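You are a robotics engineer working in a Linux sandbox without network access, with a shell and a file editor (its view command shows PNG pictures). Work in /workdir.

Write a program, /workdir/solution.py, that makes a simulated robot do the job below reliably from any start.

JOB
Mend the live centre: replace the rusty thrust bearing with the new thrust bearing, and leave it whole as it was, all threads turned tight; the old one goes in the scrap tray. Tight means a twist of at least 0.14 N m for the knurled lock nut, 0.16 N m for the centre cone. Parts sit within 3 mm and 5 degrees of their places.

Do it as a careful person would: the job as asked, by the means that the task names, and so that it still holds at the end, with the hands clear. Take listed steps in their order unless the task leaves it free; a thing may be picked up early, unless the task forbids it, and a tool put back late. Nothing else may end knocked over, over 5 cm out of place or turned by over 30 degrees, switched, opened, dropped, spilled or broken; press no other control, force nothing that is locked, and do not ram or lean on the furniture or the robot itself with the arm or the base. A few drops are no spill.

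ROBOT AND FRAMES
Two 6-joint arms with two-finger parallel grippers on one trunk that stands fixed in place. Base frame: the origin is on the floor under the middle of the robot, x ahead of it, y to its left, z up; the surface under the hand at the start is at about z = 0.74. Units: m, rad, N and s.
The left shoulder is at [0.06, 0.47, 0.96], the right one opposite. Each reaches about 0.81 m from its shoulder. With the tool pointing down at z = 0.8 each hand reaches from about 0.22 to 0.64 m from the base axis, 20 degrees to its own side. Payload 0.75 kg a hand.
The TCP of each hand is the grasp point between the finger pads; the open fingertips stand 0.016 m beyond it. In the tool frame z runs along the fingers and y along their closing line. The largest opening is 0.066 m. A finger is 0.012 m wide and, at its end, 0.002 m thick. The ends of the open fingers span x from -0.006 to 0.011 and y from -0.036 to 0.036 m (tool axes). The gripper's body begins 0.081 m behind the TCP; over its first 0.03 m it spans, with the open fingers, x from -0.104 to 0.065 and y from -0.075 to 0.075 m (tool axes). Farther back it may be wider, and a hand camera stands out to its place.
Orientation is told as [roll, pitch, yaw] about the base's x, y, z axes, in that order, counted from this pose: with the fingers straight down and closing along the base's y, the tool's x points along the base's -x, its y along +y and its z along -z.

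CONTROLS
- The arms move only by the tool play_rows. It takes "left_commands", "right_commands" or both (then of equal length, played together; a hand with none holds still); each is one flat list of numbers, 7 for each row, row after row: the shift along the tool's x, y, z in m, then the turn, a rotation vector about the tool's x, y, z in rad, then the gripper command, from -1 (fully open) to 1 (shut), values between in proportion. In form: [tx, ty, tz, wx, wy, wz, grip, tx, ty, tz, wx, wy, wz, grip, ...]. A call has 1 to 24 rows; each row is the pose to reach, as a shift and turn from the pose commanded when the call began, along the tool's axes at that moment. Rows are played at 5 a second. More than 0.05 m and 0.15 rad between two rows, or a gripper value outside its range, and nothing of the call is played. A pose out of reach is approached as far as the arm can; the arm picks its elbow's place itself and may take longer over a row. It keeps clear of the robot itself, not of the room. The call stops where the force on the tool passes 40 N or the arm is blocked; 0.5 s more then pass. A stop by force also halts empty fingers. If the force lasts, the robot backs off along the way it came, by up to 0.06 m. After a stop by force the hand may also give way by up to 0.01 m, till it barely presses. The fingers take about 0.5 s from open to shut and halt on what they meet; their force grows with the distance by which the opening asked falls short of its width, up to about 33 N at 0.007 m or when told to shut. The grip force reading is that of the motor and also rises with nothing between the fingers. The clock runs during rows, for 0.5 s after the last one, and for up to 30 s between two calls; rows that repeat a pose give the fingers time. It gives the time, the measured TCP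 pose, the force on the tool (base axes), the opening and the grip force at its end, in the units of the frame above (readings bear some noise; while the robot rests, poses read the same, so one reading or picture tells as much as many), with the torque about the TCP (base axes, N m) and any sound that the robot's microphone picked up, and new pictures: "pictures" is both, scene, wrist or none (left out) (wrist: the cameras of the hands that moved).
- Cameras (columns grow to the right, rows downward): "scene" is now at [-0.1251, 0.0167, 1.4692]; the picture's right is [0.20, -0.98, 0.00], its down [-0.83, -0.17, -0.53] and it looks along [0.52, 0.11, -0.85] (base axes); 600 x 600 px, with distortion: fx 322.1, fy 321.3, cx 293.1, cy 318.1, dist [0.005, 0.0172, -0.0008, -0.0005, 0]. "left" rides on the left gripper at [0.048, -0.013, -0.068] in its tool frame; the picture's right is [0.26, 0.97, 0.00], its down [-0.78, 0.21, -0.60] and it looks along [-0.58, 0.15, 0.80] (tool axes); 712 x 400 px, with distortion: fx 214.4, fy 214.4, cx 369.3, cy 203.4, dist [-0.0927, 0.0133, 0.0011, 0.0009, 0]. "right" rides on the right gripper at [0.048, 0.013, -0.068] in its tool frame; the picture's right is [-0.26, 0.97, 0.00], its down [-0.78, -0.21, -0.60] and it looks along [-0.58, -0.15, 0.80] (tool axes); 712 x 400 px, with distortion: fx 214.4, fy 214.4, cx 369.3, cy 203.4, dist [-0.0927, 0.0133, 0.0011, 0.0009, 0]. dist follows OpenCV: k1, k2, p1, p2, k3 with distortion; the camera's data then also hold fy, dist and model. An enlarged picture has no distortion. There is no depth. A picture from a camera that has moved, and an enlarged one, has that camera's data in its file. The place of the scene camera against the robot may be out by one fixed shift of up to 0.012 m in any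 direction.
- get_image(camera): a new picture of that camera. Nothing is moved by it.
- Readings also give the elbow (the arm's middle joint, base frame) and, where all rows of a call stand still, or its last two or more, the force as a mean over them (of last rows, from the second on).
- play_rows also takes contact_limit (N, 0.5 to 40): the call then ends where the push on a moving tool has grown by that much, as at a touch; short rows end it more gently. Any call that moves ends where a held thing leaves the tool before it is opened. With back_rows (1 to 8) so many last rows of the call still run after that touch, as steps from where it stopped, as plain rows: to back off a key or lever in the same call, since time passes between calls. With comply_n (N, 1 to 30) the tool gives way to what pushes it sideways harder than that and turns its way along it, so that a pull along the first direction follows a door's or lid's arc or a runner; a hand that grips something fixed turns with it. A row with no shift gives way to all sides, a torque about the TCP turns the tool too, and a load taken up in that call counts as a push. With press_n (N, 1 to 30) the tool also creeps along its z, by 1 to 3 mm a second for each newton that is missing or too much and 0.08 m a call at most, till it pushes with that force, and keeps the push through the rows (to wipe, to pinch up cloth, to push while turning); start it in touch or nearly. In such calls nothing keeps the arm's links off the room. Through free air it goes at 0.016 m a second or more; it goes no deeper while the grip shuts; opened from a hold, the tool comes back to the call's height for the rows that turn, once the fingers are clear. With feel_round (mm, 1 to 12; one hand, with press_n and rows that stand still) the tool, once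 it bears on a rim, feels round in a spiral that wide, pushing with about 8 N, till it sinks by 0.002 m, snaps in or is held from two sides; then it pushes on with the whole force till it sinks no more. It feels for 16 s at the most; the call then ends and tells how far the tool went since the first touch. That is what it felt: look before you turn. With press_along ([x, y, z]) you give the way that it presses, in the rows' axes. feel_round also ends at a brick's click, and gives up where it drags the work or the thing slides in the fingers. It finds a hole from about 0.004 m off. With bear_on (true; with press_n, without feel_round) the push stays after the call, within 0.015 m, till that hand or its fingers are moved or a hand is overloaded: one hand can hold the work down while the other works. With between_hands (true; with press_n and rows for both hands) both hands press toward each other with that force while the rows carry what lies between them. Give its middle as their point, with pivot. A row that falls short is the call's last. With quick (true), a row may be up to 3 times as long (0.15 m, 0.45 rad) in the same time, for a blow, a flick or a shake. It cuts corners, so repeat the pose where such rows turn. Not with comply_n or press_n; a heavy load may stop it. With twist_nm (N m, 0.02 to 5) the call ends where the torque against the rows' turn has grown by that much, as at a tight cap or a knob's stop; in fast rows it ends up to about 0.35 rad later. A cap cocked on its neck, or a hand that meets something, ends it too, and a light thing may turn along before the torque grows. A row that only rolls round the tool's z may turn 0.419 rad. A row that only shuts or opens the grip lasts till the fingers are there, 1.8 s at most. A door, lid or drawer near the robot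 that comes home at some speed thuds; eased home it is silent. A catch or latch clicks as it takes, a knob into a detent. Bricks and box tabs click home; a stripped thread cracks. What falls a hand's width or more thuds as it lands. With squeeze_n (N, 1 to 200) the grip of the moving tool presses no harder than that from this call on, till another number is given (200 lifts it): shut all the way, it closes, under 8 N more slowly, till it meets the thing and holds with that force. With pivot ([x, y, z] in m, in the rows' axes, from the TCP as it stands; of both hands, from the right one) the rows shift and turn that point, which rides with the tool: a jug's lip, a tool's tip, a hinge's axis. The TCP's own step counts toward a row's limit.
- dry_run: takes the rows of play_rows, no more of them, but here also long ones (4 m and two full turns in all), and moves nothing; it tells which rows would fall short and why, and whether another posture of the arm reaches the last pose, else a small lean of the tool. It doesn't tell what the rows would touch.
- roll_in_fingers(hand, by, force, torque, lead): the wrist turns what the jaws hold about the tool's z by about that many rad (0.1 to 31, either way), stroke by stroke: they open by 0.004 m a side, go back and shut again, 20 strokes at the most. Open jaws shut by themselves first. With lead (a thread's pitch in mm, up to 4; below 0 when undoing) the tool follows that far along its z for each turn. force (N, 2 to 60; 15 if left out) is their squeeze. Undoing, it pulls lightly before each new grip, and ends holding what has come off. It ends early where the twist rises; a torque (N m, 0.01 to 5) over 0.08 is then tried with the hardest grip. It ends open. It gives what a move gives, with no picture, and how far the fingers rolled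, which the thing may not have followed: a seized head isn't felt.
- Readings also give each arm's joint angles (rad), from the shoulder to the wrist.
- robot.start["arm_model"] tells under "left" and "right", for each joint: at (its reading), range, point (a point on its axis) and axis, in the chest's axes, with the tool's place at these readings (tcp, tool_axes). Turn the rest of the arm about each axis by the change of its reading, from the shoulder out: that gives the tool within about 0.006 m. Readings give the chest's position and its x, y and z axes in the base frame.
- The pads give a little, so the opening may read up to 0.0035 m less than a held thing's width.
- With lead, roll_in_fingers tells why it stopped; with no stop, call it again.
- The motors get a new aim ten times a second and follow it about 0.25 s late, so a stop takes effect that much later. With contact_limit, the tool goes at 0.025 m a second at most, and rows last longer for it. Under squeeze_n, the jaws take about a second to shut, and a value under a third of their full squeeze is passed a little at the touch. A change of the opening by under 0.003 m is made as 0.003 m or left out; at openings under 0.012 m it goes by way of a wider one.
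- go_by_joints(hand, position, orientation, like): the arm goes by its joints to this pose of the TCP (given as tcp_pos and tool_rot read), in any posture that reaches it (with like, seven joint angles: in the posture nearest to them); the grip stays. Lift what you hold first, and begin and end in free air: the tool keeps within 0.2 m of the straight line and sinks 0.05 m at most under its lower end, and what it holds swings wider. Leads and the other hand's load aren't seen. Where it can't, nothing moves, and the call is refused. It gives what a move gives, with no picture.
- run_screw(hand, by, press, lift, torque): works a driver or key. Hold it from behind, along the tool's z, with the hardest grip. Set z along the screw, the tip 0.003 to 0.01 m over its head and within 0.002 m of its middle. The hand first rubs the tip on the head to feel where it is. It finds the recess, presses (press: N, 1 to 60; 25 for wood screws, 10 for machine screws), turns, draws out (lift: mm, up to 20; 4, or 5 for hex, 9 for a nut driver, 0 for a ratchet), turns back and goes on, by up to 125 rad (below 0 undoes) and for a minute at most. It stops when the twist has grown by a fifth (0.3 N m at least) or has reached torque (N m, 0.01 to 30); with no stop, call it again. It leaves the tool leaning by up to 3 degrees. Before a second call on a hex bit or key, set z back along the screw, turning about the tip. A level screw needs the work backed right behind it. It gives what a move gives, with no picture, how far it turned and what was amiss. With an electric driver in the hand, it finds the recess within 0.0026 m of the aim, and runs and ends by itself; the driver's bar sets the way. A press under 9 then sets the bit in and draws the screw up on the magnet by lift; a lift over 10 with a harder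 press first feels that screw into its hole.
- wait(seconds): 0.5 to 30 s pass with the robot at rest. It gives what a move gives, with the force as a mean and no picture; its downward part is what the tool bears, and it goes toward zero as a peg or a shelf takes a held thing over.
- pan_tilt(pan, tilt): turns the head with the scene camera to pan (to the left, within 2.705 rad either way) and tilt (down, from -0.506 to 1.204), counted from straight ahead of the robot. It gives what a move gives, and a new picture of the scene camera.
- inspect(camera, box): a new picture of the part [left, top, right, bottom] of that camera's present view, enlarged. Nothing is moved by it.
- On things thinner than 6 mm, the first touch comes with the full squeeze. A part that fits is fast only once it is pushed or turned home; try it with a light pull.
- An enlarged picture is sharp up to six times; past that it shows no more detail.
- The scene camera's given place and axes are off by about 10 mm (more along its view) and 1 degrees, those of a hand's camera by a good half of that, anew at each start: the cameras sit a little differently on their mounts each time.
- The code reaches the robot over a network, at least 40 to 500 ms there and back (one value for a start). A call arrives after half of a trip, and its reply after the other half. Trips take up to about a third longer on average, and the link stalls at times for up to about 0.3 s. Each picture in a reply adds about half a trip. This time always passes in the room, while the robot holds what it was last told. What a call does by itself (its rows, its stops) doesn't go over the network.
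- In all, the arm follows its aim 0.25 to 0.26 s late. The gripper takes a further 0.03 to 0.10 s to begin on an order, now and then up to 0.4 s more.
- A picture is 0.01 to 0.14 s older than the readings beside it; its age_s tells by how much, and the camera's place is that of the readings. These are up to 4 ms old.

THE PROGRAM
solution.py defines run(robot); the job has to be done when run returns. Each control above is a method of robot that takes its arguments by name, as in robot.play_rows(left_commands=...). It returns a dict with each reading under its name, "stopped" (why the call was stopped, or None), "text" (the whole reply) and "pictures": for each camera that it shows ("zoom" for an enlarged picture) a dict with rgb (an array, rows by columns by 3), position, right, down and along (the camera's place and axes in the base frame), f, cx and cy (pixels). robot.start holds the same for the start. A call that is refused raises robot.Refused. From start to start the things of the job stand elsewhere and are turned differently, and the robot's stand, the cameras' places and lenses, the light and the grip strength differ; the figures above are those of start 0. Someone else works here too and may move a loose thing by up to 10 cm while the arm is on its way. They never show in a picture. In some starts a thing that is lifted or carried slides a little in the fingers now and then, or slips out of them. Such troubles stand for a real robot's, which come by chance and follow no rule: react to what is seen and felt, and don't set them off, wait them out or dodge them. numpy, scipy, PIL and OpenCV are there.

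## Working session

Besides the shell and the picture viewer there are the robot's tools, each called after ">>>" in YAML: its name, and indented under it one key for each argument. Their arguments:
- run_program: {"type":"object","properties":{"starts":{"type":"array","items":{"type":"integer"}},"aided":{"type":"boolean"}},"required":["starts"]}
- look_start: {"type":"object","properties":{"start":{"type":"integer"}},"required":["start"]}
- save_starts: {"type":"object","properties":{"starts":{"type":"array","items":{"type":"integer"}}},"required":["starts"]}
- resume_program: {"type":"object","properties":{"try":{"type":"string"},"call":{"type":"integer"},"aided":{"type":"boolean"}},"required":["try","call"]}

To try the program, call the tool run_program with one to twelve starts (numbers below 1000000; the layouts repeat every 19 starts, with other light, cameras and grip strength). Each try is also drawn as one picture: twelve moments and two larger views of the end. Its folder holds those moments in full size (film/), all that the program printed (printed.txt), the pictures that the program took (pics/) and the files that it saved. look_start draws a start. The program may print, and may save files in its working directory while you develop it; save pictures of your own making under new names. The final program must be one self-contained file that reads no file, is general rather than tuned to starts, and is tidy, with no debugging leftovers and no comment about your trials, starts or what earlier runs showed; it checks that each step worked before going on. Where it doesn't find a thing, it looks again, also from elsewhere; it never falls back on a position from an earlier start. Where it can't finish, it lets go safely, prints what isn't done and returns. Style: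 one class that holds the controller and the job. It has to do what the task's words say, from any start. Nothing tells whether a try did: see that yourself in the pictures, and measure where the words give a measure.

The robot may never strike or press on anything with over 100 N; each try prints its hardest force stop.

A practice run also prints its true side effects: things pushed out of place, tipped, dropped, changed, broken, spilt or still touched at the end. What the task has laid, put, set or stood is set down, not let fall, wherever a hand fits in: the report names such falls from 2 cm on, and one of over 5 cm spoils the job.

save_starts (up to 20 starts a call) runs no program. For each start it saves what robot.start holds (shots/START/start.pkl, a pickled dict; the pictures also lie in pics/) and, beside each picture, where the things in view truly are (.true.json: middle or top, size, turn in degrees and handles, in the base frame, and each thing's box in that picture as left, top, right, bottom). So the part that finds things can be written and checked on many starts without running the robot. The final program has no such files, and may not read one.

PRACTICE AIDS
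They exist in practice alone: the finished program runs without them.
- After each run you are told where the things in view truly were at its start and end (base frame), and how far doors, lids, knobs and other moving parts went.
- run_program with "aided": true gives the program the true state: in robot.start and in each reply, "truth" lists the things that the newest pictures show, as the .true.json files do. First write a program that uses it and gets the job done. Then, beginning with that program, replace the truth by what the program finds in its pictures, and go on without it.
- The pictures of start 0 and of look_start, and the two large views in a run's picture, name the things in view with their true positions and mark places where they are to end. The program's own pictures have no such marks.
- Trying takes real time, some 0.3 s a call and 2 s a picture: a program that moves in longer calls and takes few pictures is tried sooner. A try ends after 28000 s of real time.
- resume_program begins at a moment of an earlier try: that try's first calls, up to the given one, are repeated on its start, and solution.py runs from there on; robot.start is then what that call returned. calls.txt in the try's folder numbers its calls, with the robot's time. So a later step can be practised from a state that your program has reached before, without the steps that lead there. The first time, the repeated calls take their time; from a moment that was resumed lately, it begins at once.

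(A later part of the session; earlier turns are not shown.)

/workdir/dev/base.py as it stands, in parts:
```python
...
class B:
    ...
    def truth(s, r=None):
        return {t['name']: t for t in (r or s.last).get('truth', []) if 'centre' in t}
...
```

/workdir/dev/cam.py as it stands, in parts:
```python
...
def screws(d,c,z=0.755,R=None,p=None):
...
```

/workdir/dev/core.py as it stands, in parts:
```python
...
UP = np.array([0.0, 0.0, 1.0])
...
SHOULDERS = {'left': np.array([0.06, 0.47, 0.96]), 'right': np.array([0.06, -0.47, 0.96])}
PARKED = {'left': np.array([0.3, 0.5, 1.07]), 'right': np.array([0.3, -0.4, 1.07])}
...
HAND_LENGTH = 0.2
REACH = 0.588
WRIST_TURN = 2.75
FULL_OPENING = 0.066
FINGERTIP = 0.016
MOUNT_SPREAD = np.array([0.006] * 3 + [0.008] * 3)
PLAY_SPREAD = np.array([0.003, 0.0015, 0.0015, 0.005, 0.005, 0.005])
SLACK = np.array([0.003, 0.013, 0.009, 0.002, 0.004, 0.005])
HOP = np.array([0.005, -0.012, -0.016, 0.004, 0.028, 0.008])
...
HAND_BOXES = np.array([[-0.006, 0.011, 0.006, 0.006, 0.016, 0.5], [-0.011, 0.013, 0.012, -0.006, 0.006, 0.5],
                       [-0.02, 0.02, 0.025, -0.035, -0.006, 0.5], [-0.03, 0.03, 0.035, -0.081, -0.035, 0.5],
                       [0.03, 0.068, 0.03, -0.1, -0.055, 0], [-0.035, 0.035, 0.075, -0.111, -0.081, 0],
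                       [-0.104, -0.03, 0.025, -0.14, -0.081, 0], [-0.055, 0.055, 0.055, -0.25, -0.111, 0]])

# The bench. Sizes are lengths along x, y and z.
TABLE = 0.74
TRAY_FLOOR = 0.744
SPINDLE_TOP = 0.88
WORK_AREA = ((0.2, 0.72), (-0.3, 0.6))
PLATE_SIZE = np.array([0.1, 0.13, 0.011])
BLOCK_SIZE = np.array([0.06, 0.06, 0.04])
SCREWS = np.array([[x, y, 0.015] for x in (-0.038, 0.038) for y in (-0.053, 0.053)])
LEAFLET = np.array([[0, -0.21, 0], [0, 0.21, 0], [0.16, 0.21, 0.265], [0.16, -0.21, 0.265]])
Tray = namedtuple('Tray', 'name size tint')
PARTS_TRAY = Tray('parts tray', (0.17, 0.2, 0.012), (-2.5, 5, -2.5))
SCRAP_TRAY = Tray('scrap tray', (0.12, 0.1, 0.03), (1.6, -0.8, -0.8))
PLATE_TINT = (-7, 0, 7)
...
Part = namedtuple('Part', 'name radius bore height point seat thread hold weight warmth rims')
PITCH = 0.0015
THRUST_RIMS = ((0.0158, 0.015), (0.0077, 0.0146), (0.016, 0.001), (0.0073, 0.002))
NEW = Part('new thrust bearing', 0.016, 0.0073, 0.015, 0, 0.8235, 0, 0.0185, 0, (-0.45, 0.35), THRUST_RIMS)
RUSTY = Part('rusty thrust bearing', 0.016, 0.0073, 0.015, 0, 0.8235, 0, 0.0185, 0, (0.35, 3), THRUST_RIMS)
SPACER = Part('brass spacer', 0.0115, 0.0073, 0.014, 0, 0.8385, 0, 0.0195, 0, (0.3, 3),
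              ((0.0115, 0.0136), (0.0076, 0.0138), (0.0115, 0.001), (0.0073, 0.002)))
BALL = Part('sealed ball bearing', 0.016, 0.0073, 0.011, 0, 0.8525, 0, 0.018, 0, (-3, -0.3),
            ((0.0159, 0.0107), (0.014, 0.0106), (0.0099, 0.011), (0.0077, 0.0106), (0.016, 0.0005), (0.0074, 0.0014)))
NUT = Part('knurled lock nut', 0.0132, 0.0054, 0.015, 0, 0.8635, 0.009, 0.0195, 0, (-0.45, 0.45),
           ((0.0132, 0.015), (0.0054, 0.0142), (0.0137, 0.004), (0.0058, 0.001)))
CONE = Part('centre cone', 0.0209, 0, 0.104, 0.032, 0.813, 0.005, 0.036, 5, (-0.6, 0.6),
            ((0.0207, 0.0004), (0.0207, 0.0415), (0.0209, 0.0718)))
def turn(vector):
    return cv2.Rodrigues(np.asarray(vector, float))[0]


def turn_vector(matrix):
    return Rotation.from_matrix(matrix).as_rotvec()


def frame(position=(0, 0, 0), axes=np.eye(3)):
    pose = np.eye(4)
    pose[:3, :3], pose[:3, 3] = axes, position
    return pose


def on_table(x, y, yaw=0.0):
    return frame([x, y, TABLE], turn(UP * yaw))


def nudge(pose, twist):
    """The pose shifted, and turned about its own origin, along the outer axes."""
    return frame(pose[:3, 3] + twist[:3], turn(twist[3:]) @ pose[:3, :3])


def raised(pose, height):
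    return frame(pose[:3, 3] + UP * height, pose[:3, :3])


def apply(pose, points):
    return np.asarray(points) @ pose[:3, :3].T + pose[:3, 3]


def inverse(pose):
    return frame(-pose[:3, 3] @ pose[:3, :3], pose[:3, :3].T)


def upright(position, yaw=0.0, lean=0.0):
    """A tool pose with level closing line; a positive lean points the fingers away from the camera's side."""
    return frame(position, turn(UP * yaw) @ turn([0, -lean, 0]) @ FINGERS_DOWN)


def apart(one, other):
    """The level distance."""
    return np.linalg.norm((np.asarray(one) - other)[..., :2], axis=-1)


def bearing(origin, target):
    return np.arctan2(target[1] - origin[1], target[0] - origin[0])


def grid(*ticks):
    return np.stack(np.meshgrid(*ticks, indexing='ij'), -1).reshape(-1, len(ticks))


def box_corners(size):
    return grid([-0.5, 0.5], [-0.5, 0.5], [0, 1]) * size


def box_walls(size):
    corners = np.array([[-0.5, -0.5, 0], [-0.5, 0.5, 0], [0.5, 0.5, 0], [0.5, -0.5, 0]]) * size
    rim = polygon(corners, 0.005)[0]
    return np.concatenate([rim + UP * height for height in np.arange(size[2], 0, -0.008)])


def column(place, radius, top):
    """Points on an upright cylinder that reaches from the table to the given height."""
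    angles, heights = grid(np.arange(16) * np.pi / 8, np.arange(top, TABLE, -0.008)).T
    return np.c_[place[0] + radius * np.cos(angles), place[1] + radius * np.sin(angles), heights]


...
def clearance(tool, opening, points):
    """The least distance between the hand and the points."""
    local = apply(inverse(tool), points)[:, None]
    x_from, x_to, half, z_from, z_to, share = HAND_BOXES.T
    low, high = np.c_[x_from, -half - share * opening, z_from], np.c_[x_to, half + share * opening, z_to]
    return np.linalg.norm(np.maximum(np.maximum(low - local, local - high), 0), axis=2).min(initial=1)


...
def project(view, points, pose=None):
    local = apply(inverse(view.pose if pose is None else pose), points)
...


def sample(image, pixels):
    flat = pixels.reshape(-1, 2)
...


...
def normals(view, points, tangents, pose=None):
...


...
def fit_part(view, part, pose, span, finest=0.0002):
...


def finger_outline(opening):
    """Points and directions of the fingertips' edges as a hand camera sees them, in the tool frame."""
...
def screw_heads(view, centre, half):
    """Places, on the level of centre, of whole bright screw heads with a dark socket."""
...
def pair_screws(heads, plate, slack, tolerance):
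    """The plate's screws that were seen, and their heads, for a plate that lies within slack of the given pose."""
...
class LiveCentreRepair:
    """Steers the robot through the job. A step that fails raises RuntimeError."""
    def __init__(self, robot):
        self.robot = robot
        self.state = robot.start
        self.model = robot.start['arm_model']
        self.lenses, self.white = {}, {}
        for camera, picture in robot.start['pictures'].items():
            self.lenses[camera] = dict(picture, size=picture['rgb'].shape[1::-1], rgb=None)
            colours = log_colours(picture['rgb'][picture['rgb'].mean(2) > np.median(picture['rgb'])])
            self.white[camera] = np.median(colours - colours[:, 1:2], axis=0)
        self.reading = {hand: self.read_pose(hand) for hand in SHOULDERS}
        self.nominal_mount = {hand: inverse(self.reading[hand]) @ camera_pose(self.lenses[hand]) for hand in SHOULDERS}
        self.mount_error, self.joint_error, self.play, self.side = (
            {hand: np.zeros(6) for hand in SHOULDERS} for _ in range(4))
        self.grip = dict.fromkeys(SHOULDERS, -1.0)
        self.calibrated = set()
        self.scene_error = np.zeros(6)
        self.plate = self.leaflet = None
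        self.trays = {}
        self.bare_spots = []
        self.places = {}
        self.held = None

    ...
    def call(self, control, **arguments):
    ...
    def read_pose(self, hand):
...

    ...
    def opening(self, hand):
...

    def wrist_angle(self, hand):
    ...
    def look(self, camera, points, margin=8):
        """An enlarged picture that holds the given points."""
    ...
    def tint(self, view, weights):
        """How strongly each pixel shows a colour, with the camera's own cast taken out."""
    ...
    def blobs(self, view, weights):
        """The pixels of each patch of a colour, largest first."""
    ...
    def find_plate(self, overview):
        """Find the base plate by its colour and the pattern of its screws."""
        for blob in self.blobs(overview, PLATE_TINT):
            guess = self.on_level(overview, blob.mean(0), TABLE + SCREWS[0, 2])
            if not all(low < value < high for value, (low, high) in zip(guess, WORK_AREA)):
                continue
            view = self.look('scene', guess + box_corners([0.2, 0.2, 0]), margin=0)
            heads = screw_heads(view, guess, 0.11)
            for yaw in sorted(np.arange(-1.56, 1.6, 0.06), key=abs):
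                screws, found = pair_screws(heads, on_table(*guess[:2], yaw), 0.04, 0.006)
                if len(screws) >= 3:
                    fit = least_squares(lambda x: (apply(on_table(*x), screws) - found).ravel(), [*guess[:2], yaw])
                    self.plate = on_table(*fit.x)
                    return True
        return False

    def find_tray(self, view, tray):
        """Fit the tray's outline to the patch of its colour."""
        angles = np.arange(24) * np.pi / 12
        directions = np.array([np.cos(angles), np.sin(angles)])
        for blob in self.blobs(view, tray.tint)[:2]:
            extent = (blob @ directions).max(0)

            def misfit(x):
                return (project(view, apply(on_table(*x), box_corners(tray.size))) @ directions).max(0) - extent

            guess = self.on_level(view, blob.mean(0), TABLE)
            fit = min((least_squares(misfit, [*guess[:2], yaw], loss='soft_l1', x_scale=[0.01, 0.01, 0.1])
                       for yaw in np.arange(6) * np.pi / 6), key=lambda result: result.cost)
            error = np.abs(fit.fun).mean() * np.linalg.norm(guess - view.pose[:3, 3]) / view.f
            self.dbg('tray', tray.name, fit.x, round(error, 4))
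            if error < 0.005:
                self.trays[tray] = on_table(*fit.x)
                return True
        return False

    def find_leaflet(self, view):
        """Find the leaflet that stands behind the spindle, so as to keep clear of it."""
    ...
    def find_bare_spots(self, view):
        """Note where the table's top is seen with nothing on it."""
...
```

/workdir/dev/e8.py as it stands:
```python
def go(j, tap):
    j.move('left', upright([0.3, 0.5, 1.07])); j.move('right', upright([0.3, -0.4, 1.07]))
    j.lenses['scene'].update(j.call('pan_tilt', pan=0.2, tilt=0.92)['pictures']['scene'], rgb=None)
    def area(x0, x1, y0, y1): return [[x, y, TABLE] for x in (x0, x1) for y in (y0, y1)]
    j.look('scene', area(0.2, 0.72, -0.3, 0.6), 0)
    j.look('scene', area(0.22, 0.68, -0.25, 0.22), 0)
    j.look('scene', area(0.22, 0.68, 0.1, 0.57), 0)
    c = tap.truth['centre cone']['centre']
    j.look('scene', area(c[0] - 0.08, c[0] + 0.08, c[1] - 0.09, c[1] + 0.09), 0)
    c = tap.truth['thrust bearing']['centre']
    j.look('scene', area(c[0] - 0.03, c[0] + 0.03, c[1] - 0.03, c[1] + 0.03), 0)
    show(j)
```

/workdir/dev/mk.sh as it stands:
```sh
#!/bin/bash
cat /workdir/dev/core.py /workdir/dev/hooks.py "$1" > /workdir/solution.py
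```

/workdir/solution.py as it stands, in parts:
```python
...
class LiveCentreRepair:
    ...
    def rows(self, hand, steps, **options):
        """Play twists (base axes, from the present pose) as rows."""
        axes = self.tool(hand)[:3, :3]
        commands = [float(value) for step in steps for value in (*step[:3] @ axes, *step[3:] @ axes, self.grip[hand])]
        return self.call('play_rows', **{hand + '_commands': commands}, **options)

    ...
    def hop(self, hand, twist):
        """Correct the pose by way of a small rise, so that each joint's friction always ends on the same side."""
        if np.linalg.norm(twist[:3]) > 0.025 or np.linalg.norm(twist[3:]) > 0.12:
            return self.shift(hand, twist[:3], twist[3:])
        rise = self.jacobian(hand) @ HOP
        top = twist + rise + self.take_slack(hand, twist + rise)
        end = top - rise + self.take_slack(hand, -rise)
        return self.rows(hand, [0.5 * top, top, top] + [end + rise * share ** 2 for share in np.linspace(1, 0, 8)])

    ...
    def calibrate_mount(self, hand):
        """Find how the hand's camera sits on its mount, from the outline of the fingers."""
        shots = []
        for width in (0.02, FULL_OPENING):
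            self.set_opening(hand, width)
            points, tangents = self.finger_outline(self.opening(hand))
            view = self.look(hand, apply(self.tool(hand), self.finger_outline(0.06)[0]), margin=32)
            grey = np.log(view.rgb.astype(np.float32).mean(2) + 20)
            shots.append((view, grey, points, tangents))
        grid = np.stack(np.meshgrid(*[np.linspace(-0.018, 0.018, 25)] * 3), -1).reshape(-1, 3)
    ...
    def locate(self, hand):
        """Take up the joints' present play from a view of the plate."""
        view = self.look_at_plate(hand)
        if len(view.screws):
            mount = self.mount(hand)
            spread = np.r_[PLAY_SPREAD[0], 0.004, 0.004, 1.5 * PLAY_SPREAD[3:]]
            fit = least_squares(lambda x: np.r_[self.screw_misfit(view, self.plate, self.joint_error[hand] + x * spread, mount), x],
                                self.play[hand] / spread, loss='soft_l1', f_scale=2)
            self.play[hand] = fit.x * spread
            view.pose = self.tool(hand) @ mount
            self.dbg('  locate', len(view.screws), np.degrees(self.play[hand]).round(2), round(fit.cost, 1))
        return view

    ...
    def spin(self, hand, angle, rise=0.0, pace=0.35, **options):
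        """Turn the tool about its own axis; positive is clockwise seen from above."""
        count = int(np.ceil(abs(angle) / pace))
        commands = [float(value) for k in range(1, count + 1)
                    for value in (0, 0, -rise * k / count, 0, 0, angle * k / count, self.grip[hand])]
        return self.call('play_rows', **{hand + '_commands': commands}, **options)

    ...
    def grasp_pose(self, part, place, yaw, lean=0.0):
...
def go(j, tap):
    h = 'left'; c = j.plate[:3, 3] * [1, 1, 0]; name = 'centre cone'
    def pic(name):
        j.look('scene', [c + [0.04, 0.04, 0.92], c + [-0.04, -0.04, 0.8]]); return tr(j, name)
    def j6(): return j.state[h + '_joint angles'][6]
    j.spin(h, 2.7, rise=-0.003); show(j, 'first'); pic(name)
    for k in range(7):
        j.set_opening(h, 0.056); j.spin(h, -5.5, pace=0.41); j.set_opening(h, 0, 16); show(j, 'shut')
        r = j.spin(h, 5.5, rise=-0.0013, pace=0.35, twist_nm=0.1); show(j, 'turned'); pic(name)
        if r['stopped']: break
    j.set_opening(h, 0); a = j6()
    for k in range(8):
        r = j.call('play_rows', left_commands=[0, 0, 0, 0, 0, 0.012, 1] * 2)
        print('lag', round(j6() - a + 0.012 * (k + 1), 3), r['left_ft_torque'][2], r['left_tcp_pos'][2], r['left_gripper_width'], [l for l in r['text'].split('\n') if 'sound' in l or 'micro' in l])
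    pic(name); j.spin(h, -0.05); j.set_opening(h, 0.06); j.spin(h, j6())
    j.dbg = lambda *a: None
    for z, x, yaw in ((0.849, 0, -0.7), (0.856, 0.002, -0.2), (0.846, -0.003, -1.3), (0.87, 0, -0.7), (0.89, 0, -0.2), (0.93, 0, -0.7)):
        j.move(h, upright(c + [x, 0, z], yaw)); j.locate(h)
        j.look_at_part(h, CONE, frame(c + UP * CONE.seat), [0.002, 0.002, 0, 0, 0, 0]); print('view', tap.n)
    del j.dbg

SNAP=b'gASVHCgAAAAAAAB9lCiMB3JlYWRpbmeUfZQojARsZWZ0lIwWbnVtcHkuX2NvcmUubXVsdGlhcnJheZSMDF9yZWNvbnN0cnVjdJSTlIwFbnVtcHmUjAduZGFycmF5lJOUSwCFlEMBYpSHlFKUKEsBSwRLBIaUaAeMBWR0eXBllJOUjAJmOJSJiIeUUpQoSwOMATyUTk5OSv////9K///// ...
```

View /tmp/s.png

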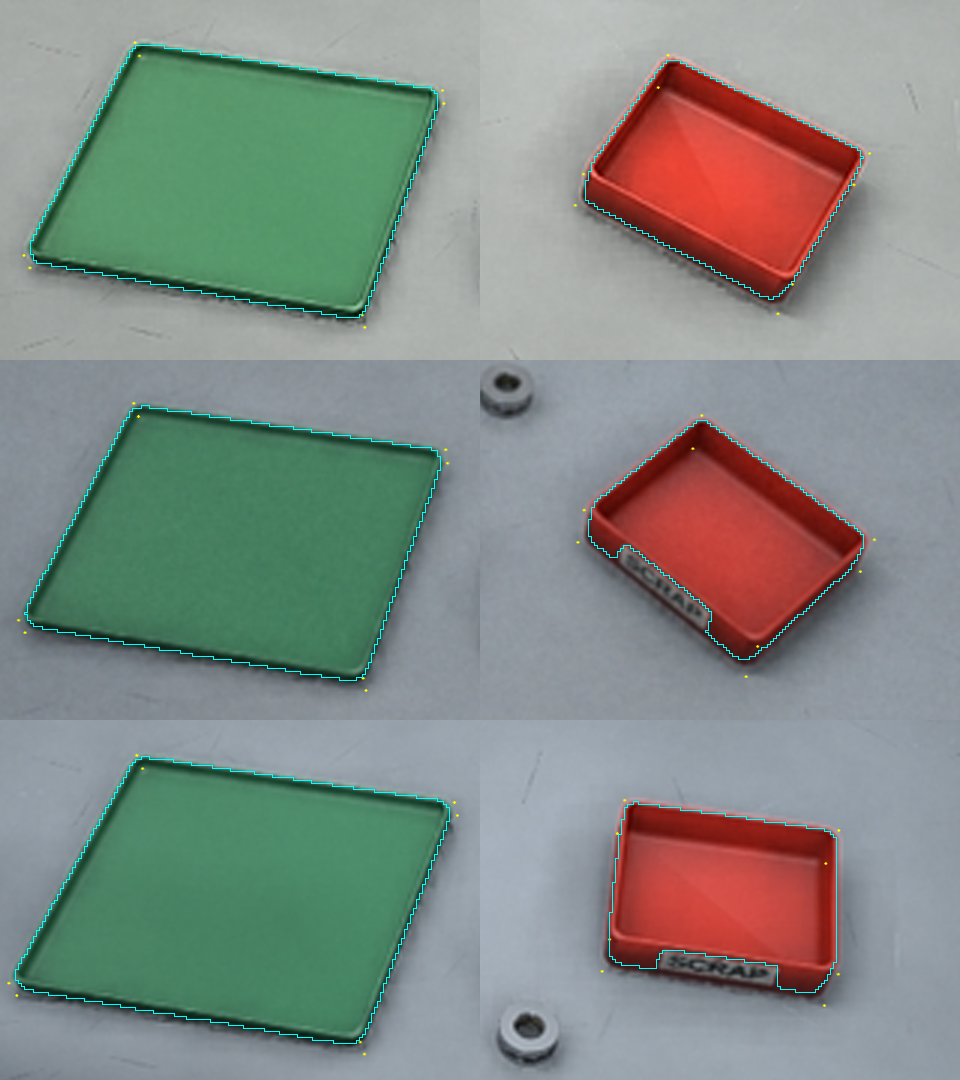

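```bash
cd /workdir; python3 - <<'E'
s=open('dev/part1.py').read()
s=s.replace("(-2.5, 5, -2.5)","(-3, 6, -3)").replace("(1.6, -0.8, -0.8)","(2.2, -1.1, -1.1)")
open('dev/part1.py','w').write(s)
s=open('dev/part2.py').read()
s=s.replace("""        for blob in self.blobs(view, tray.tint)[:2]:""","""        rounded = box_corners(np.subtract(tray.size, [0.007, 0.007, 0.005])) + UP * 0.005
        for blob in self.blobs(view, tray.tint)[:2]:""").replace("apply(on_table(*x), box_corners(tray.size))","apply(on_table(*x), rounded)").replace("error < 0.005","error < 0.004")
open('dev/part2.py','w').write(s)
E
cat dev/part1.py dev/part2.py > dev/core.py; printf "    def dbg(self, *a):\n        print(*a)\n" >> dev/core.py; python3 /tmp/sv.py | cut -c1-100
```

```text
0 2 [ -3. -26.] [  6. -25.] [array([0., 1.]), array([1., 0.])] 0.0012 0.0014 [array([0.6033, 0.1393]
1 2 [-24. -21.] [-15. -19.] [array([0., 1.]), array([1., 1.])] 0.0009 0.001 [array([0.578 , 0.1878])
2 2 [-13.  -1.] [-5.  1.] [array([0., 0.]), array([1., 0.])] 0.0008 0.0009 [array([0.6621, 0.1831]),
3 3 [-24. -14.] [-16. -12.] [array([-0.,  0.]), array([1., 1.])] 0.0009 0.0007 [array([0.6547, 0.044
4 3 [-12.  -7.] [-3. -5.] [array([-0.,  0.]), array([1., 1.])] 0.0014 0.0012 [array([0.6565, 0.2145]
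5 2 [-5. -7.] [ 3. -5.] [array([0., 0.]), array([1., 0.])] 0.001 0.0009 [array([0.5007, 0.2523]), np
6 3 [-17. -25.] [ -8. -24.] [array([0., 1.]), array([1., 0.])] 0.0012 0.001 [array([0.6414, 0.0664])
7 2 [-5. -3.] [ 3. -1.] [array([-0.,  1.]), array([ 1., -0.])] 0.0013 0.0012 [array([0.5969, 0.1102]
8 2 [9. 1.] [17.  3.] [array([-0.,  0.]), array([2., 0.])] 0.0014 0.0011 [array([0.6485, 0.1051]), n
9 2 [-12.  -2.] [-5. -0.] [array([-0.,  0.]), array([2., 0.])] 0.0014 0.0013 [array([0.5279, 0.0762]
10 3 [-4. 19.] [ 5. 19.] [array([0., 1.]), array([1., 0.])] 0.0015 0.0011 [array([0.6622, 0.0602]), 
11 3 [-23.  -6.] [-13.  -4.] [array([0., 1.]), array([1., 1.])] 0.0013 0.0011 [array([0.6385, 0.2766
12 2 [-1. -6.] [ 7. -4.] [array([0., 1.]), array([1., 0.])] 0.0011 0.001 [array([0.6163, 0.0783]), n
13 2 [ 5. 14.] [12. 16.] [array([-0.,  0.]), array([2., 0.])] 0.0014 0.0013 [array([0.4958, 0.1702])
14 2 [-19. -11.] [-10.  -9.] [array([0., 0.]), array([1., 1.])] 0.0013 0.0011 [array([0.469, 0.222])
15 2 [-4.  5.] [4. 7.] [array([0., 1.]), array([2., 0.])] 0.0013 0.001 [array([0.5245, 0.171 ]), np.
16 2 [-33.  -8.] [-24.  -7.] [array([0., 1.]), array([1., 1.])] 0.0014 0.001 [array([0.6201, 0.0978]
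17 2 [-8. -9.] [ 1. -7.] [array([-0.,  1.]), array([1., 0.])] 0.0012 0.0008 [array([0.6082, 0.0684])
18 2 [-9.  4.] [1. 7.] [array([0., 1.]), array([1., 1.])] 0.0012 0.001 [array([0.565 , 0.0555]), np.
```

```bash
cd /workdir; python3 - <<'E'
s=open('dev/part1.py').read()
s=s.replace("""                       [-0.02, 0.02, 0.025, -0.035, -0.006, 0.5], [-0.03, 0.03, 0.035, -0.081, -0.035, 0.5],
                       [0.03, 0.068, 0.03, -0.1, -0.055, 0], [-0.035, 0.035, 0.075, -0.111, -0.081, 0],
                       [-0.104, -0.03, 0.025, -0.14, -0.081, 0], [-0.055, 0.055, 0.055, -0.25, -0.111, 0]])
""","""                       [-0.014, 0.015, 0.016, -0.015, -0.006, 0.5], [-0.02, 0.02, 0.025, -0.035, -0.015, 0.5],
                       [-0.03, 0.03, 0.035, -0.081, -0.035, 0.5], [0.03, 0.068, 0.03, -0.1, -0.055, 0],
                       [-0.035, 0.035, 0.075, -0.111, -0.081, 0], [-0.104, -0.03, 0.025, -0.14, -0.081, 0],
                       [-0.055, 0.055, 0.055, -0.25, -0.111, 0]])
SMALL_LEANS = (0, 0.1, -0.1, 0.2, -0.2)
LEANS = SMALL_LEANS + (0.3, -0.3, 0.4, -0.4, 0.5, -0.5, 0.6)
# Where the hands look over the bench from: hand, x, y and yaw.
LOOKOUTS = (('left', 0.32, 0.28, -0.3), ('left', 0.4, 0.16, -1.0), ('left', 0.44, 0.2, -2.8), ('left', 0.42, 0.14, 1.4),
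            ('right', 0.32, -0.14, 0.3), ('right', 0.42, -0.12, 2.4))
# Where a hand looks at the plate from to be calibrated: outward, leftward, height, turn of the wrist and lean.
VIEWPOINTS = ((0, -0.025, 0.985, 0.7, 0), (-0.015, 0.01, 0.975, -0.3, 0), (0.015, 0.02, 0.97, -1.5, 0),
              (-0.05, 0, 0.965, 0, 0.25), (0.025, -0.035, 0.97, 1.6, 0), (0.01, -0.02, 0.96, 0.5, 0))
""")
s=s.replace("PITCH = 0.0015\n","PITCH = 0.0015\nTIGHT, BARELY_TIGHT = 0.25, 0.19\nGOOD_FIT = 0.28\n")
s=s.replace('''def apart(one, other):''','''def grasp_pose(part, place, yaw, lean=0.0, off_axis=0.003):
    """The tool's pose with the ends of the pads, off_axis along the tool's x, on the axis of a part at place."""
    pads = upright(place + UP * (part.hold - 0.012 + 0.004 * abs(lean)), yaw, lean)
    return pads @ frame([-off_axis, 0, -0.012])


def stretch(hand, tool):
    """The distance from the shoulder to the wrist."""
    return np.linalg.norm(apply(tool, -HAND_LENGTH * UP) - SHOULDERS[hand])


def apart(one, other):''')
open('dev/part1.py','w').write(s)
s=open('dev/part2.py').read()
s=s.replace("view = self.look('scene', guess + box_corners","view = self.look(overview.camera, guess + box_corners")
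s=s.replace("""                    self.plate = on_table(*fit.x)
""","""                    self.plate = on_table(*fit.x)
                    self.places = {part: self.on_axis(part.seat) for part in (RUSTY, SPACER, BALL, NUT, CONE)}
""") if 0 else s
open('dev/part2.py','w').write(s)
E
cat > dev/part3.py <<'E'
    def lookouts(self):
        """Views of the whole bench, one after another: from the head, and then from the hands."""
        area = np.r_[grid(*WORK_AREA, [TABLE]), [[0.85, 0.15, 1.02]]]
        for hand in SHOULDERS:
            self.park(hand)
        if self.calibrated:
            self.calibrate_scene()
        yield self.look('scene', area, margin=0)
        for hand, x, y, yaw in LOOKOUTS:
            self.make_ready(hand)
            self.set_opening(hand, 0)
            self.travel(hand, upright([x, y, 1.0], yaw))
            yield self.look(hand, area, margin=0)

    def survey(self):
        """Look where the trays, the leaflet and the loose parts now are."""
        wanted = [PARTS_TRAY, SCRAP_TRAY]
        for view in self.lookouts():
            if view.camera == 'scene':
                self.find_leaflet(view)
                self.find_bare_spots(view)
                for part in [part for part in self.places if not self.on_spindle(part)]:
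                    if not self.see('scene', part, self.resting(self.places[part]), [0.008, 0.008, 0]):
                        del self.places[part]
            wanted = [tray for tray in wanted if not self.find_tray(view, tray)]
            if not wanted:
                return
        if wanted[-1] not in self.trays:
            raise RuntimeError(f'the {wanted[-1].name} was not found')

    def look_at_part(self, camera, part, place, span):
        """Where, within span of place, the picture best shows the part, and how well."""
        size = np.array([2 * part.radius + 0.008] * 2 + [part.height - part.point]) + 2 * np.array(span)
        view = self.look(camera, place - UP * span[2] + box_corners(size))
        pose, score = fit_part(view, part, frame(place), [*span, 0, 0, 0])
        face = column(pose[:3, 3], (part.radius + part.bore) / 2, TABLE + 0.001)
        face[:, 2] = pose[2, 3] + part.height - part.point / 2
        warmth = np.median(np.nan_to_num(sample(self.tint(view, (1, 0, -1)), project(view, face))))
        self.dbg('see', camera, part.name, pose[:3, 3], 'score %.2f warm %.2f' % (score, warmth), part=part, at=pose)
        return pose[:3, 3], score * (part.warmth[0] < warmth < part.warmth[1])

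    def see(self, camera, part, place, span):
        """Note the part's place if it is seen near the given one."""
        found, score = self.look_at_part(camera, part, place, span)
        if score > GOOD_FIT:
            self.places[part] = found
        return score > GOOD_FIT

    def see_on_spindle(self, part, low, high):
        self.locate('left')
        return self.see('left', part, self.on_axis((low + high) / 2), [0, 0, (high - low) / 2])

    def search(self, view, part):
        """Look over a view for a part that lies on the bench, and then closely at the likeliest places."""
        taken = [self.plate[:3, 3]] + list(self.places.values())
        candidates = []
        for tile in grid(*[np.arange(low, high, 0.06) for low, high in WORK_AREA], [TABLE]):
            pose, score = fit_part(view, part, frame(self.resting(tile)), [0.031, 0.031, 0, 0, 0, 0], finest=1)
            hidden = self.leaflet is not None and (np.abs(apply(inverse(self.leaflet), pose[:3, 3]) - [1, 0, 0]) < [1, 0.25, 1]).all()
            if score > 0.1 and not hidden and apart(taken, pose[:3, 3]).min() > 0.022:
                candidates.append((score, pose[:3, 3]))
        for _, place in sorted(candidates, key=lambda candidate: -candidate[0])[:5]:
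            if self.see(view.camera, part, self.resting(place), [0.006, 0.006, 0]):
                return True
        return False

    def where(self, part):
        """The place of a part, which is searched for if it isn't known."""
        if part not in self.places and not any(self.search(view, part) for view in self.lookouts()):
            raise RuntimeError(f'the {part.name} was not found')
        return self.places[part]

    def on_axis(self, height):
        return np.r_[self.plate[:2, 3], height]

    def on_spindle(self, part):
        return part in self.places and apart(self.places[part], self.plate[:3, 3]) < 0.01

    def resting(self, place):
        """The point under place on which a part would rest."""
        floors = [(self.plate, size, TABLE + size[2]) for size in (PLATE_SIZE, BLOCK_SIZE)]
        floors += [(pose, tray.size, TRAY_FLOOR) for tray, pose in self.trays.items()]
        heights = [height for pose, size, height in floors if within(pose, size, place)]
        return np.r_[place[:2], max(heights, default=TABLE)]

    # ------------------------------------------------------------------ calibration

    def calibrate_mount(self, hand):
        """Find how the hand's camera sits on its mount, from the outline of the fingers."""
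        shots = []
        for width in (0.02, FULL_OPENING):
            self.set_opening(hand, width)
            view = self.look(hand, apply(self.tool(hand), finger_outline(0.06)[0]), margin=32)
            shots.append((view, view.rgb.astype(np.float32).mean(2), *finger_outline(self.opening(hand))))
        shifts = grid(*[np.linspace(-0.018, 0.018, 25)] * 3)
        contrast = 0
        for view, grey, points, tangents in shots:
            _, across = normals(view, points, tangents, self.nominal_mount[hand])
            pixels = project(view, points - shifts[:, None], self.nominal_mount[hand])
            soft = cv2.GaussianBlur(np.log(grey + 20), (0, 0), 3)
            contrast += np.nan_to_num(sample(soft, pixels + 5 * across) - sample(soft, pixels - 5 * across)).mean(1)
        error = np.r_[shifts[contrast.argmax()], 0, 0, 0]

        def misfit(error):
            return np.concatenate([((project(view, points, self.mount(hand, error)) - found) * across).sum(1)
                                   for view, points, found, across in edges])

        for reach in (10, 5, 3):
            edges = []
            for view, grey, points, tangents in shots:
                pixels, across = normals(view, points, tangents, self.mount(hand, error))
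                ticks = np.arange(-reach, reach + 0.1, 0.25)
                profile = sample(grey, pixels[:, None] + ticks[:, None] * across[:, None])
                slope = np.nan_to_num(ndimage.gaussian_filter1d(profile, 3, axis=1, order=1, mode='nearest'))
                seen = slope.max(1) > 1.5
                edges.append((view, points[seen], (pixels + ticks[slope.argmax(1), None] * across)[seen], across[seen]))
            error = least_squares(lambda x: np.r_[misfit(x) / 0.7, x / MOUNT_SPREAD], error,
                                  loss='soft_l1', x_scale=MOUNT_SPREAD).x
        self.mount_error[hand] = error
        self.dbg('mount', hand, error[:3] * 1e3, np.degrees(error[3:]), (np.abs(misfit(error)) < 1).sum())
        return (np.abs(misfit(error)) < 1).sum() > 60

    def look_at_plate(self, camera, slack):
        """A view of the base plate, with a note of which screws it shows, and where."""
        view = self.look(camera, apply(self.plate, SCREWS + np.sign(SCREWS) * [slack + 0.006, slack + 0.006, 0]), 2)
        heads = screw_heads(view, self.on_axis(TABLE + SCREWS[0, 2]), 0.075 + slack)
        view.screws, found = pair_screws(heads, self.plate, slack, 0.002 + slack / 6)
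        view.pixels = project(view, found)
        return view

    @staticmethod
    def screw_misfit(view, plate, camera):
        return (project(view, apply(plate, view.screws), camera) - view.pixels).ravel() / 0.2

    def calibrate_joints(self, hand, views):
        """Fit the joints' offsets, and the mount once more, to views of the screws. The left arm places the plate."""
        spread = np.r_[[0.0004] * 3, [0.004] * 3, [0.02] * 6, [0.02 if hand == 'left' else 1e-5] * 3,
                       np.tile(PLAY_SPREAD, len(views))]
        lever = FINGERTIP * UP - self.mount(hand)[:3, 3]

        def unpack(x):
            x = x * spread
            mount_error = self.mount_error[hand] + np.r_[x[:3] - np.cross(x[3:6], lever), x[3:6]]
            return mount_error, x[6:12], nudge(self.plate, np.r_[x[12:14], 0, 0, 0, x[14]]), x[15:].reshape(-1, 6)

        def misfit(x):
            mount_error, joints, plate, plays = unpack(x)
            mount = self.mount(hand, mount_error)
            return np.concatenate([self.screw_misfit(view, plate, nudge(view.reading, view.jacobian @ (joints + play)) @ mount)
                                   for view, play in zip(views, plays)] + [x])

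        fit = least_squares(misfit, np.zeros(len(spread)), loss='soft_l1', f_scale=2, max_nfev=60)
        self.dbg('joints', hand, np.degrees(unpack(fit.x)[0][3:]).round(1), np.degrees(unpack(fit.x)[1]).round(1), unpack(fit.x)[2][:2, 3], 'cost %.0f' % fit.cost, [len(v.screws) for v in views])
        if fit.cost > 25 * len(views):
            return False
        self.mount_error[hand], self.joint_error[hand], self.plate, plays = unpack(fit.x)
        self.play[hand] = plays[-1]
        return True

    def calibrate(self, hand):
        """Calibrate a hand's camera and the arm's joints from viewpoints near the plate."""
        distance = apart(self.plate[:3, 3], SHOULDERS[hand])
        outward = self.yaw_at(hand, self.plate[:3, 3])
        for attempt in range(3):
            stand = frame(SHOULDERS[hand] * [1, 1, 0], turn(UP * outward))
            stand = stand @ frame([min(distance - 0.035, 0.5) - 0.02 * attempt, 0, 0])
            views, mounted = [], False
            for x, y, z, twist, lean in VIEWPOINTS:
                self.travel(hand, upright(apply(stand, [x, y, z]), outward + twist * (1 if distance < 0.6 else 0.45), lean))
                mounted = mounted or self.calibrate_mount(hand)
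                views.append(self.look_at_plate(hand, 0.045))
            views = [view for view in views if len(view.screws) >= 3]
            if mounted and len(views) >= 3 and self.calibrate_joints(hand, views):
                self.calibrated.add(hand)
                return
        raise RuntimeError(f'the {hand} arm could not be calibrated')

    def calibrate_scene(self):
        """Bring the scene camera into line with the left arm, by the plate's screws."""
        view = self.look_at_plate('scene', 0.045)
        if len(view.screws) >= 3:
            spread = np.repeat([0.01, 0.015], 3)
            fit = least_squares(lambda x: np.r_[self.screw_misfit(view, self.plate, nudge(view.reading, x * spread)), x],
                                np.zeros(6))
            self.scene_error = fit.x * spread

    def locate(self, hand):
        """Take up the joints' present play from a view of the plate."""
        view = self.look_at_plate(hand, 0.012)
        if len(view.screws):
            spread = np.r_[PLAY_SPREAD[0], 0.004, 0.004, 1.5 * PLAY_SPREAD[3:]]

            def misfit(x):
                tool = nudge(view.reading, view.jacobian @ (self.joint_error[hand] + x * spread))
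                return np.r_[self.screw_misfit(view, self.plate, tool @ self.mount(hand)), x]

            fit = least_squares(misfit, self.play[hand] / spread, loss='soft_l1', f_scale=2)
            self.play[hand] = fit.x * spread
        self.dbg('  locate', len(view.screws), np.degrees(self.play[hand]).round(2), round(fit.cost, 1) if len(view.screws) else '')

    # ------------------------------------------------------------------ motion

    def play_rows(self, hand, steps, **options):
        """Play twists along the tool's axes; tells whether a touch or twist that was asked for ended them."""
        commands = [float(value) for step in steps for value in (*step, self.grip[hand])]
        stopped = self.call('play_rows', **{hand + '_commands': commands}, **options)['stopped'] or ''
        if stopped and 'line' not in stopped:
            self.side[hand] = np.zeros(6)
        if self.held and self.held.hand == hand and self.opening(hand) < self.held.part.radius:
            part, self.places[self.held.part], self.held = self.held.part, self.held_place(), None
            raise RuntimeError(f'the {part.name} slipped out of the fingers')
        if stopped and 'asked' not in stopped:
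            raise RuntimeError(stopped)
        return bool(stopped)

    def play_twists(self, hand, twists, **options):
        """Play twists along the base's axes."""
        axes = self.tool(hand)[:3, :3]
        return self.play_rows(hand, [np.r_[twist[:3] @ axes, twist[3:] @ axes] for twist in twists], **options)

    def take_slack(self, hand, twist):
        """The extra command that takes each joint across its band of friction ahead of this twist."""
        jacobian = self.jacobian(hand)
        joints = np.linalg.solve(jacobian.T @ jacobian + 1e-5 * np.eye(6), jacobian.T @ twist)
        change = (np.sign(joints) - self.side[hand]) * np.minimum(np.abs(joints) / 0.003, 1)
        self.side[hand] = self.side[hand] + change
        return jacobian @ (SLACK * change)

    def shift(self, hand, twist, step=0.025, **options):
        """Move smoothly by a twist; tells whether a touch ended the move."""
        count = int(np.ceil(max(np.linalg.norm(twist[:3]) / step, np.linalg.norm(twist[3:]) / 0.08, 1))) + 1
        calls = -(-count // 23)
        share = np.linspace(0, 1, -(-count // calls) + 1)
        share = share * share * (3 - 2 * share)
        for _ in range(calls):
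            slack = self.take_slack(hand, twist)
            if options and np.linalg.norm(slack[:3]) > 0.002:
                self.play_twists(hand, [0.8 * slack])
                slack *= 0.2
            if self.play_twists(hand, slack + np.outer(share, twist / calls), **options):
                return True
            self.take_slack(hand, twist)
        return False

    def offset(self, hand, goal):
        tool = self.tool(hand)
        return np.r_[goal[:3, 3] - tool[:3, 3], turn_vector(goal[:3, :3] @ tool[:3, :3].T)]

    def move(self, hand, goal, **options):
        return self.shift(hand, self.offset(hand, self.within_reach(hand, goal)), **options)

    def hop(self, hand, twist):
        """Correct the pose by way of a small rise, so that each joint's friction always ends on the same side."""
        if np.linalg.norm(twist[:3]) > 0.025 or np.linalg.norm(twist[3:]) > 0.12:
            self.shift(hand, twist)
            return
        if np.linalg.norm(twist[:3]) < 0.0015:
            twist = 0.7 * twist
        rise = self.jacobian(hand) @ HOP
        top = twist + rise + self.take_slack(hand, twist + rise)
        end = top - rise + self.take_slack(hand, -rise)
        self.play_twists(hand, [0.5 * top, top, top] + [end + rise * share ** 2 for share in np.linspace(1, 0, 8)])

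    def spin(self, hand, angle, rise=0.0, pace=0.4, **options):
        """Turn the tool about its own axis; positive is clockwise seen from above."""
        shares = np.linspace(0, 1, int(abs(angle) / pace) + 2)[1:]
        return self.play_rows(hand, np.outer(shares, [0, 0, -rise, 0, 0, angle]), **options)

    def set_opening(self, hand, width, squeeze=200):
        """Move the fingers, with each joint's command in the middle of its band of friction, so that the arm stays."""
        relief = self.jacobian(hand) @ (-SLACK * self.side[hand])
        self.side[hand] = np.zeros(6)
        if relief.any():
            self.play_twists(hand, [relief])
        self.grip[hand] = float(np.clip(1 - 2 * width / FULL_OPENING, -1, 1))
        self.play_rows(hand, np.zeros((2, 6)), squeeze_n=squeeze)

    @staticmethod
    def yaw_at(hand, place, twist=0.0):
        """The tool's yaw over a place with the wrist turned by twist from its middle."""
        return bearing(SHOULDERS[hand], place) + twist

    def within_reach(self, hand, goal):
        """The pose, leant outward about the fingertips or the held part as far as the arm's length asks."""
        pivot = apply(goal, self.held.pose[:3, 3] if self.held and self.held.hand == hand else FINGERTIP * UP)
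        lean = turn(turn(UP * self.yaw_at(hand, pivot)) @ [0, -0.01, 0])
        for _ in range(40):
            if stretch(hand, goal) < REACH:
                break
            goal = frame(pivot - lean @ pivot, lean) @ goal
        return goal

    def travel_height(self):
        """The height of the TCP at which the hand, and what it holds, clears all on the bench."""
        tops = [place[2] + part.height for part, place in self.places.items()] or [CONE.seat + CONE.height]
        return max(SPINDLE_TOP, *tops) + 0.016 + (self.held.pose[2, 3] if self.held else FINGERTIP)

    def rise(self, hand):
        for _ in range(3):
            missing = self.travel_height() - self.tool(hand)[2, 3]
            if missing > 0.005:
                self.move(hand, raised(self.tool(hand), missing), step=0.015)

    def travel(self, hand, goal):
        """Go up, across and down to a pose."""
        self.rise(hand)
        over = raised(goal, max(self.travel_height() - goal[2, 3], 0))
        twist = (bearing((0, 0), -goal[:3, 0]) - self.yaw_at(hand, goal[:3, 3]) + np.pi) % (2 * np.pi) - np.pi
        if abs(twist - self.wrist_angle(hand)) > 1.2:
            self.spin(hand, self.wrist_angle(hand) - twist)
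        self.move(hand, over)
        if over[2, 3] > goal[2, 3]:
            twist = self.offset(hand, self.within_reach(hand, over))
            if np.linalg.norm(twist[:2]) > 0.008:
                self.shift(hand, twist)
            self.move(hand, goal, step=0.015)

    def park(self, hand):
        if np.linalg.norm(self.tool(hand)[:3, 3] - PARKED[hand]) > 0.04:
            self.travel(hand, upright(PARKED[hand], self.yaw_at(hand, PARKED[hand])))

    def make_ready(self, hand):
        """Take the other arm out of the way, and calibrate this one when it is first used."""
        self.park('right' if hand == 'left' else 'left')
        if self.plate is not None and hand not in self.calibrated:
            self.calibrate(hand)

    def align(self, goal, tolerance=0.0006):
        """Bring the left tool to a pose near the spindle, judged by the plate's screws."""
        goal = self.within_reach('left', goal)
        for attempt in range(7):
            self.locate('left')
            twist = self.offset('left', goal)
            self.dbg('  align', (twist[:3] * 1e3).round(1), np.degrees(twist[3:]).round(1))
            error = max(np.linalg.norm(twist[:2]), abs(twist[2]) - 0.0005, np.linalg.norm(twist[3:5]) / 25)
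            if error < tolerance + 0.00015 * attempt:
                return
            self.hop('left', twist)
        raise RuntimeError('the hand could not be brought into line with the spindle')

    # ------------------------------------------------------------------ planning

    def obstacles(self, without):
        """Points on all that stands on the bench, but for one part."""
        points = [apply(self.plate, box_walls(size)) for size in (PLATE_SIZE, BLOCK_SIZE)]
        points += [column(self.plate[:3, 3], 0.02, NEW.seat), column(self.plate[:3, 3], 0.007, SPINDLE_TOP)]
        points += [apply(pose, box_walls(tray.size)) for tray, pose in self.trays.items()]
        points += [column(place, part.radius, place[2] + part.height)
                   for part, place in self.places.items() if part != without]
        if self.leaflet is not None:
            shares = grid(np.linspace(0, 1, 36), np.linspace(0, 1, 26))
            points.append(apply(self.leaflet, LEAFLET[0] + shares @ (LEAFLET[[1, 3]] - LEAFLET[0])))
        return np.concatenate(points)

    def plan(self, hand, part, spots, leans, margin=0.018):
        """The best way for a hand to be at a part on one of the spots (pairs of cost and place), or None."""
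        obstacles = self.obstacles(part)
        ways = [(cost + abs(lean) + 0.05 * abs(twist) + 0.3 * abs(lean * np.sin(twist)), place, twist, lean)
                for cost, place in spots for twist in np.linspace(-2.6, 2.6, 41) for lean in leans]
        best = None
        for cost, place, twist, lean in sorted(ways, key=lambda way: way[0]):
            if best and cost > best.cost:
                break
            yaw = self.yaw_at(hand, place, twist)
            tool = grasp_pose(part, place, yaw, lean)
            if not 0.27 < stretch(hand, tool) < REACH or lean * np.cos(twist) < -0.21:
                continue
            gap = clearance(tool, 2 * part.radius + margin, obstacles[apart(obstacles, place) < 0.22])
            cost += 30 * max(0.022 - gap, 0)
            if gap > 0.002 and not (best and best.cost < cost):
                best = SimpleNamespace(hand=hand, part=part, place=place, yaw=yaw, lean=lean, cost=cost, gap=gap)
        return best

    def free_spots(self, part, places, room):
        """Those of the places that have room round them."""
        obstacles = self.obstacles(part)
        return [place for place in places if apart(obstacles, place).min() > part.radius + room]

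    def tray_spots(self, tray, part):
        if tray not in self.trays:
            return []
        reach = np.array(tray.size[:2]) / 2 - 0.038
        places = apply(self.trays[tray], grid(*[np.linspace(-half, half, 3) for half in reach], [TRAY_FLOOR - TABLE]))
        return self.free_spots(part, places, 0.014)

    def plan_resting(self):
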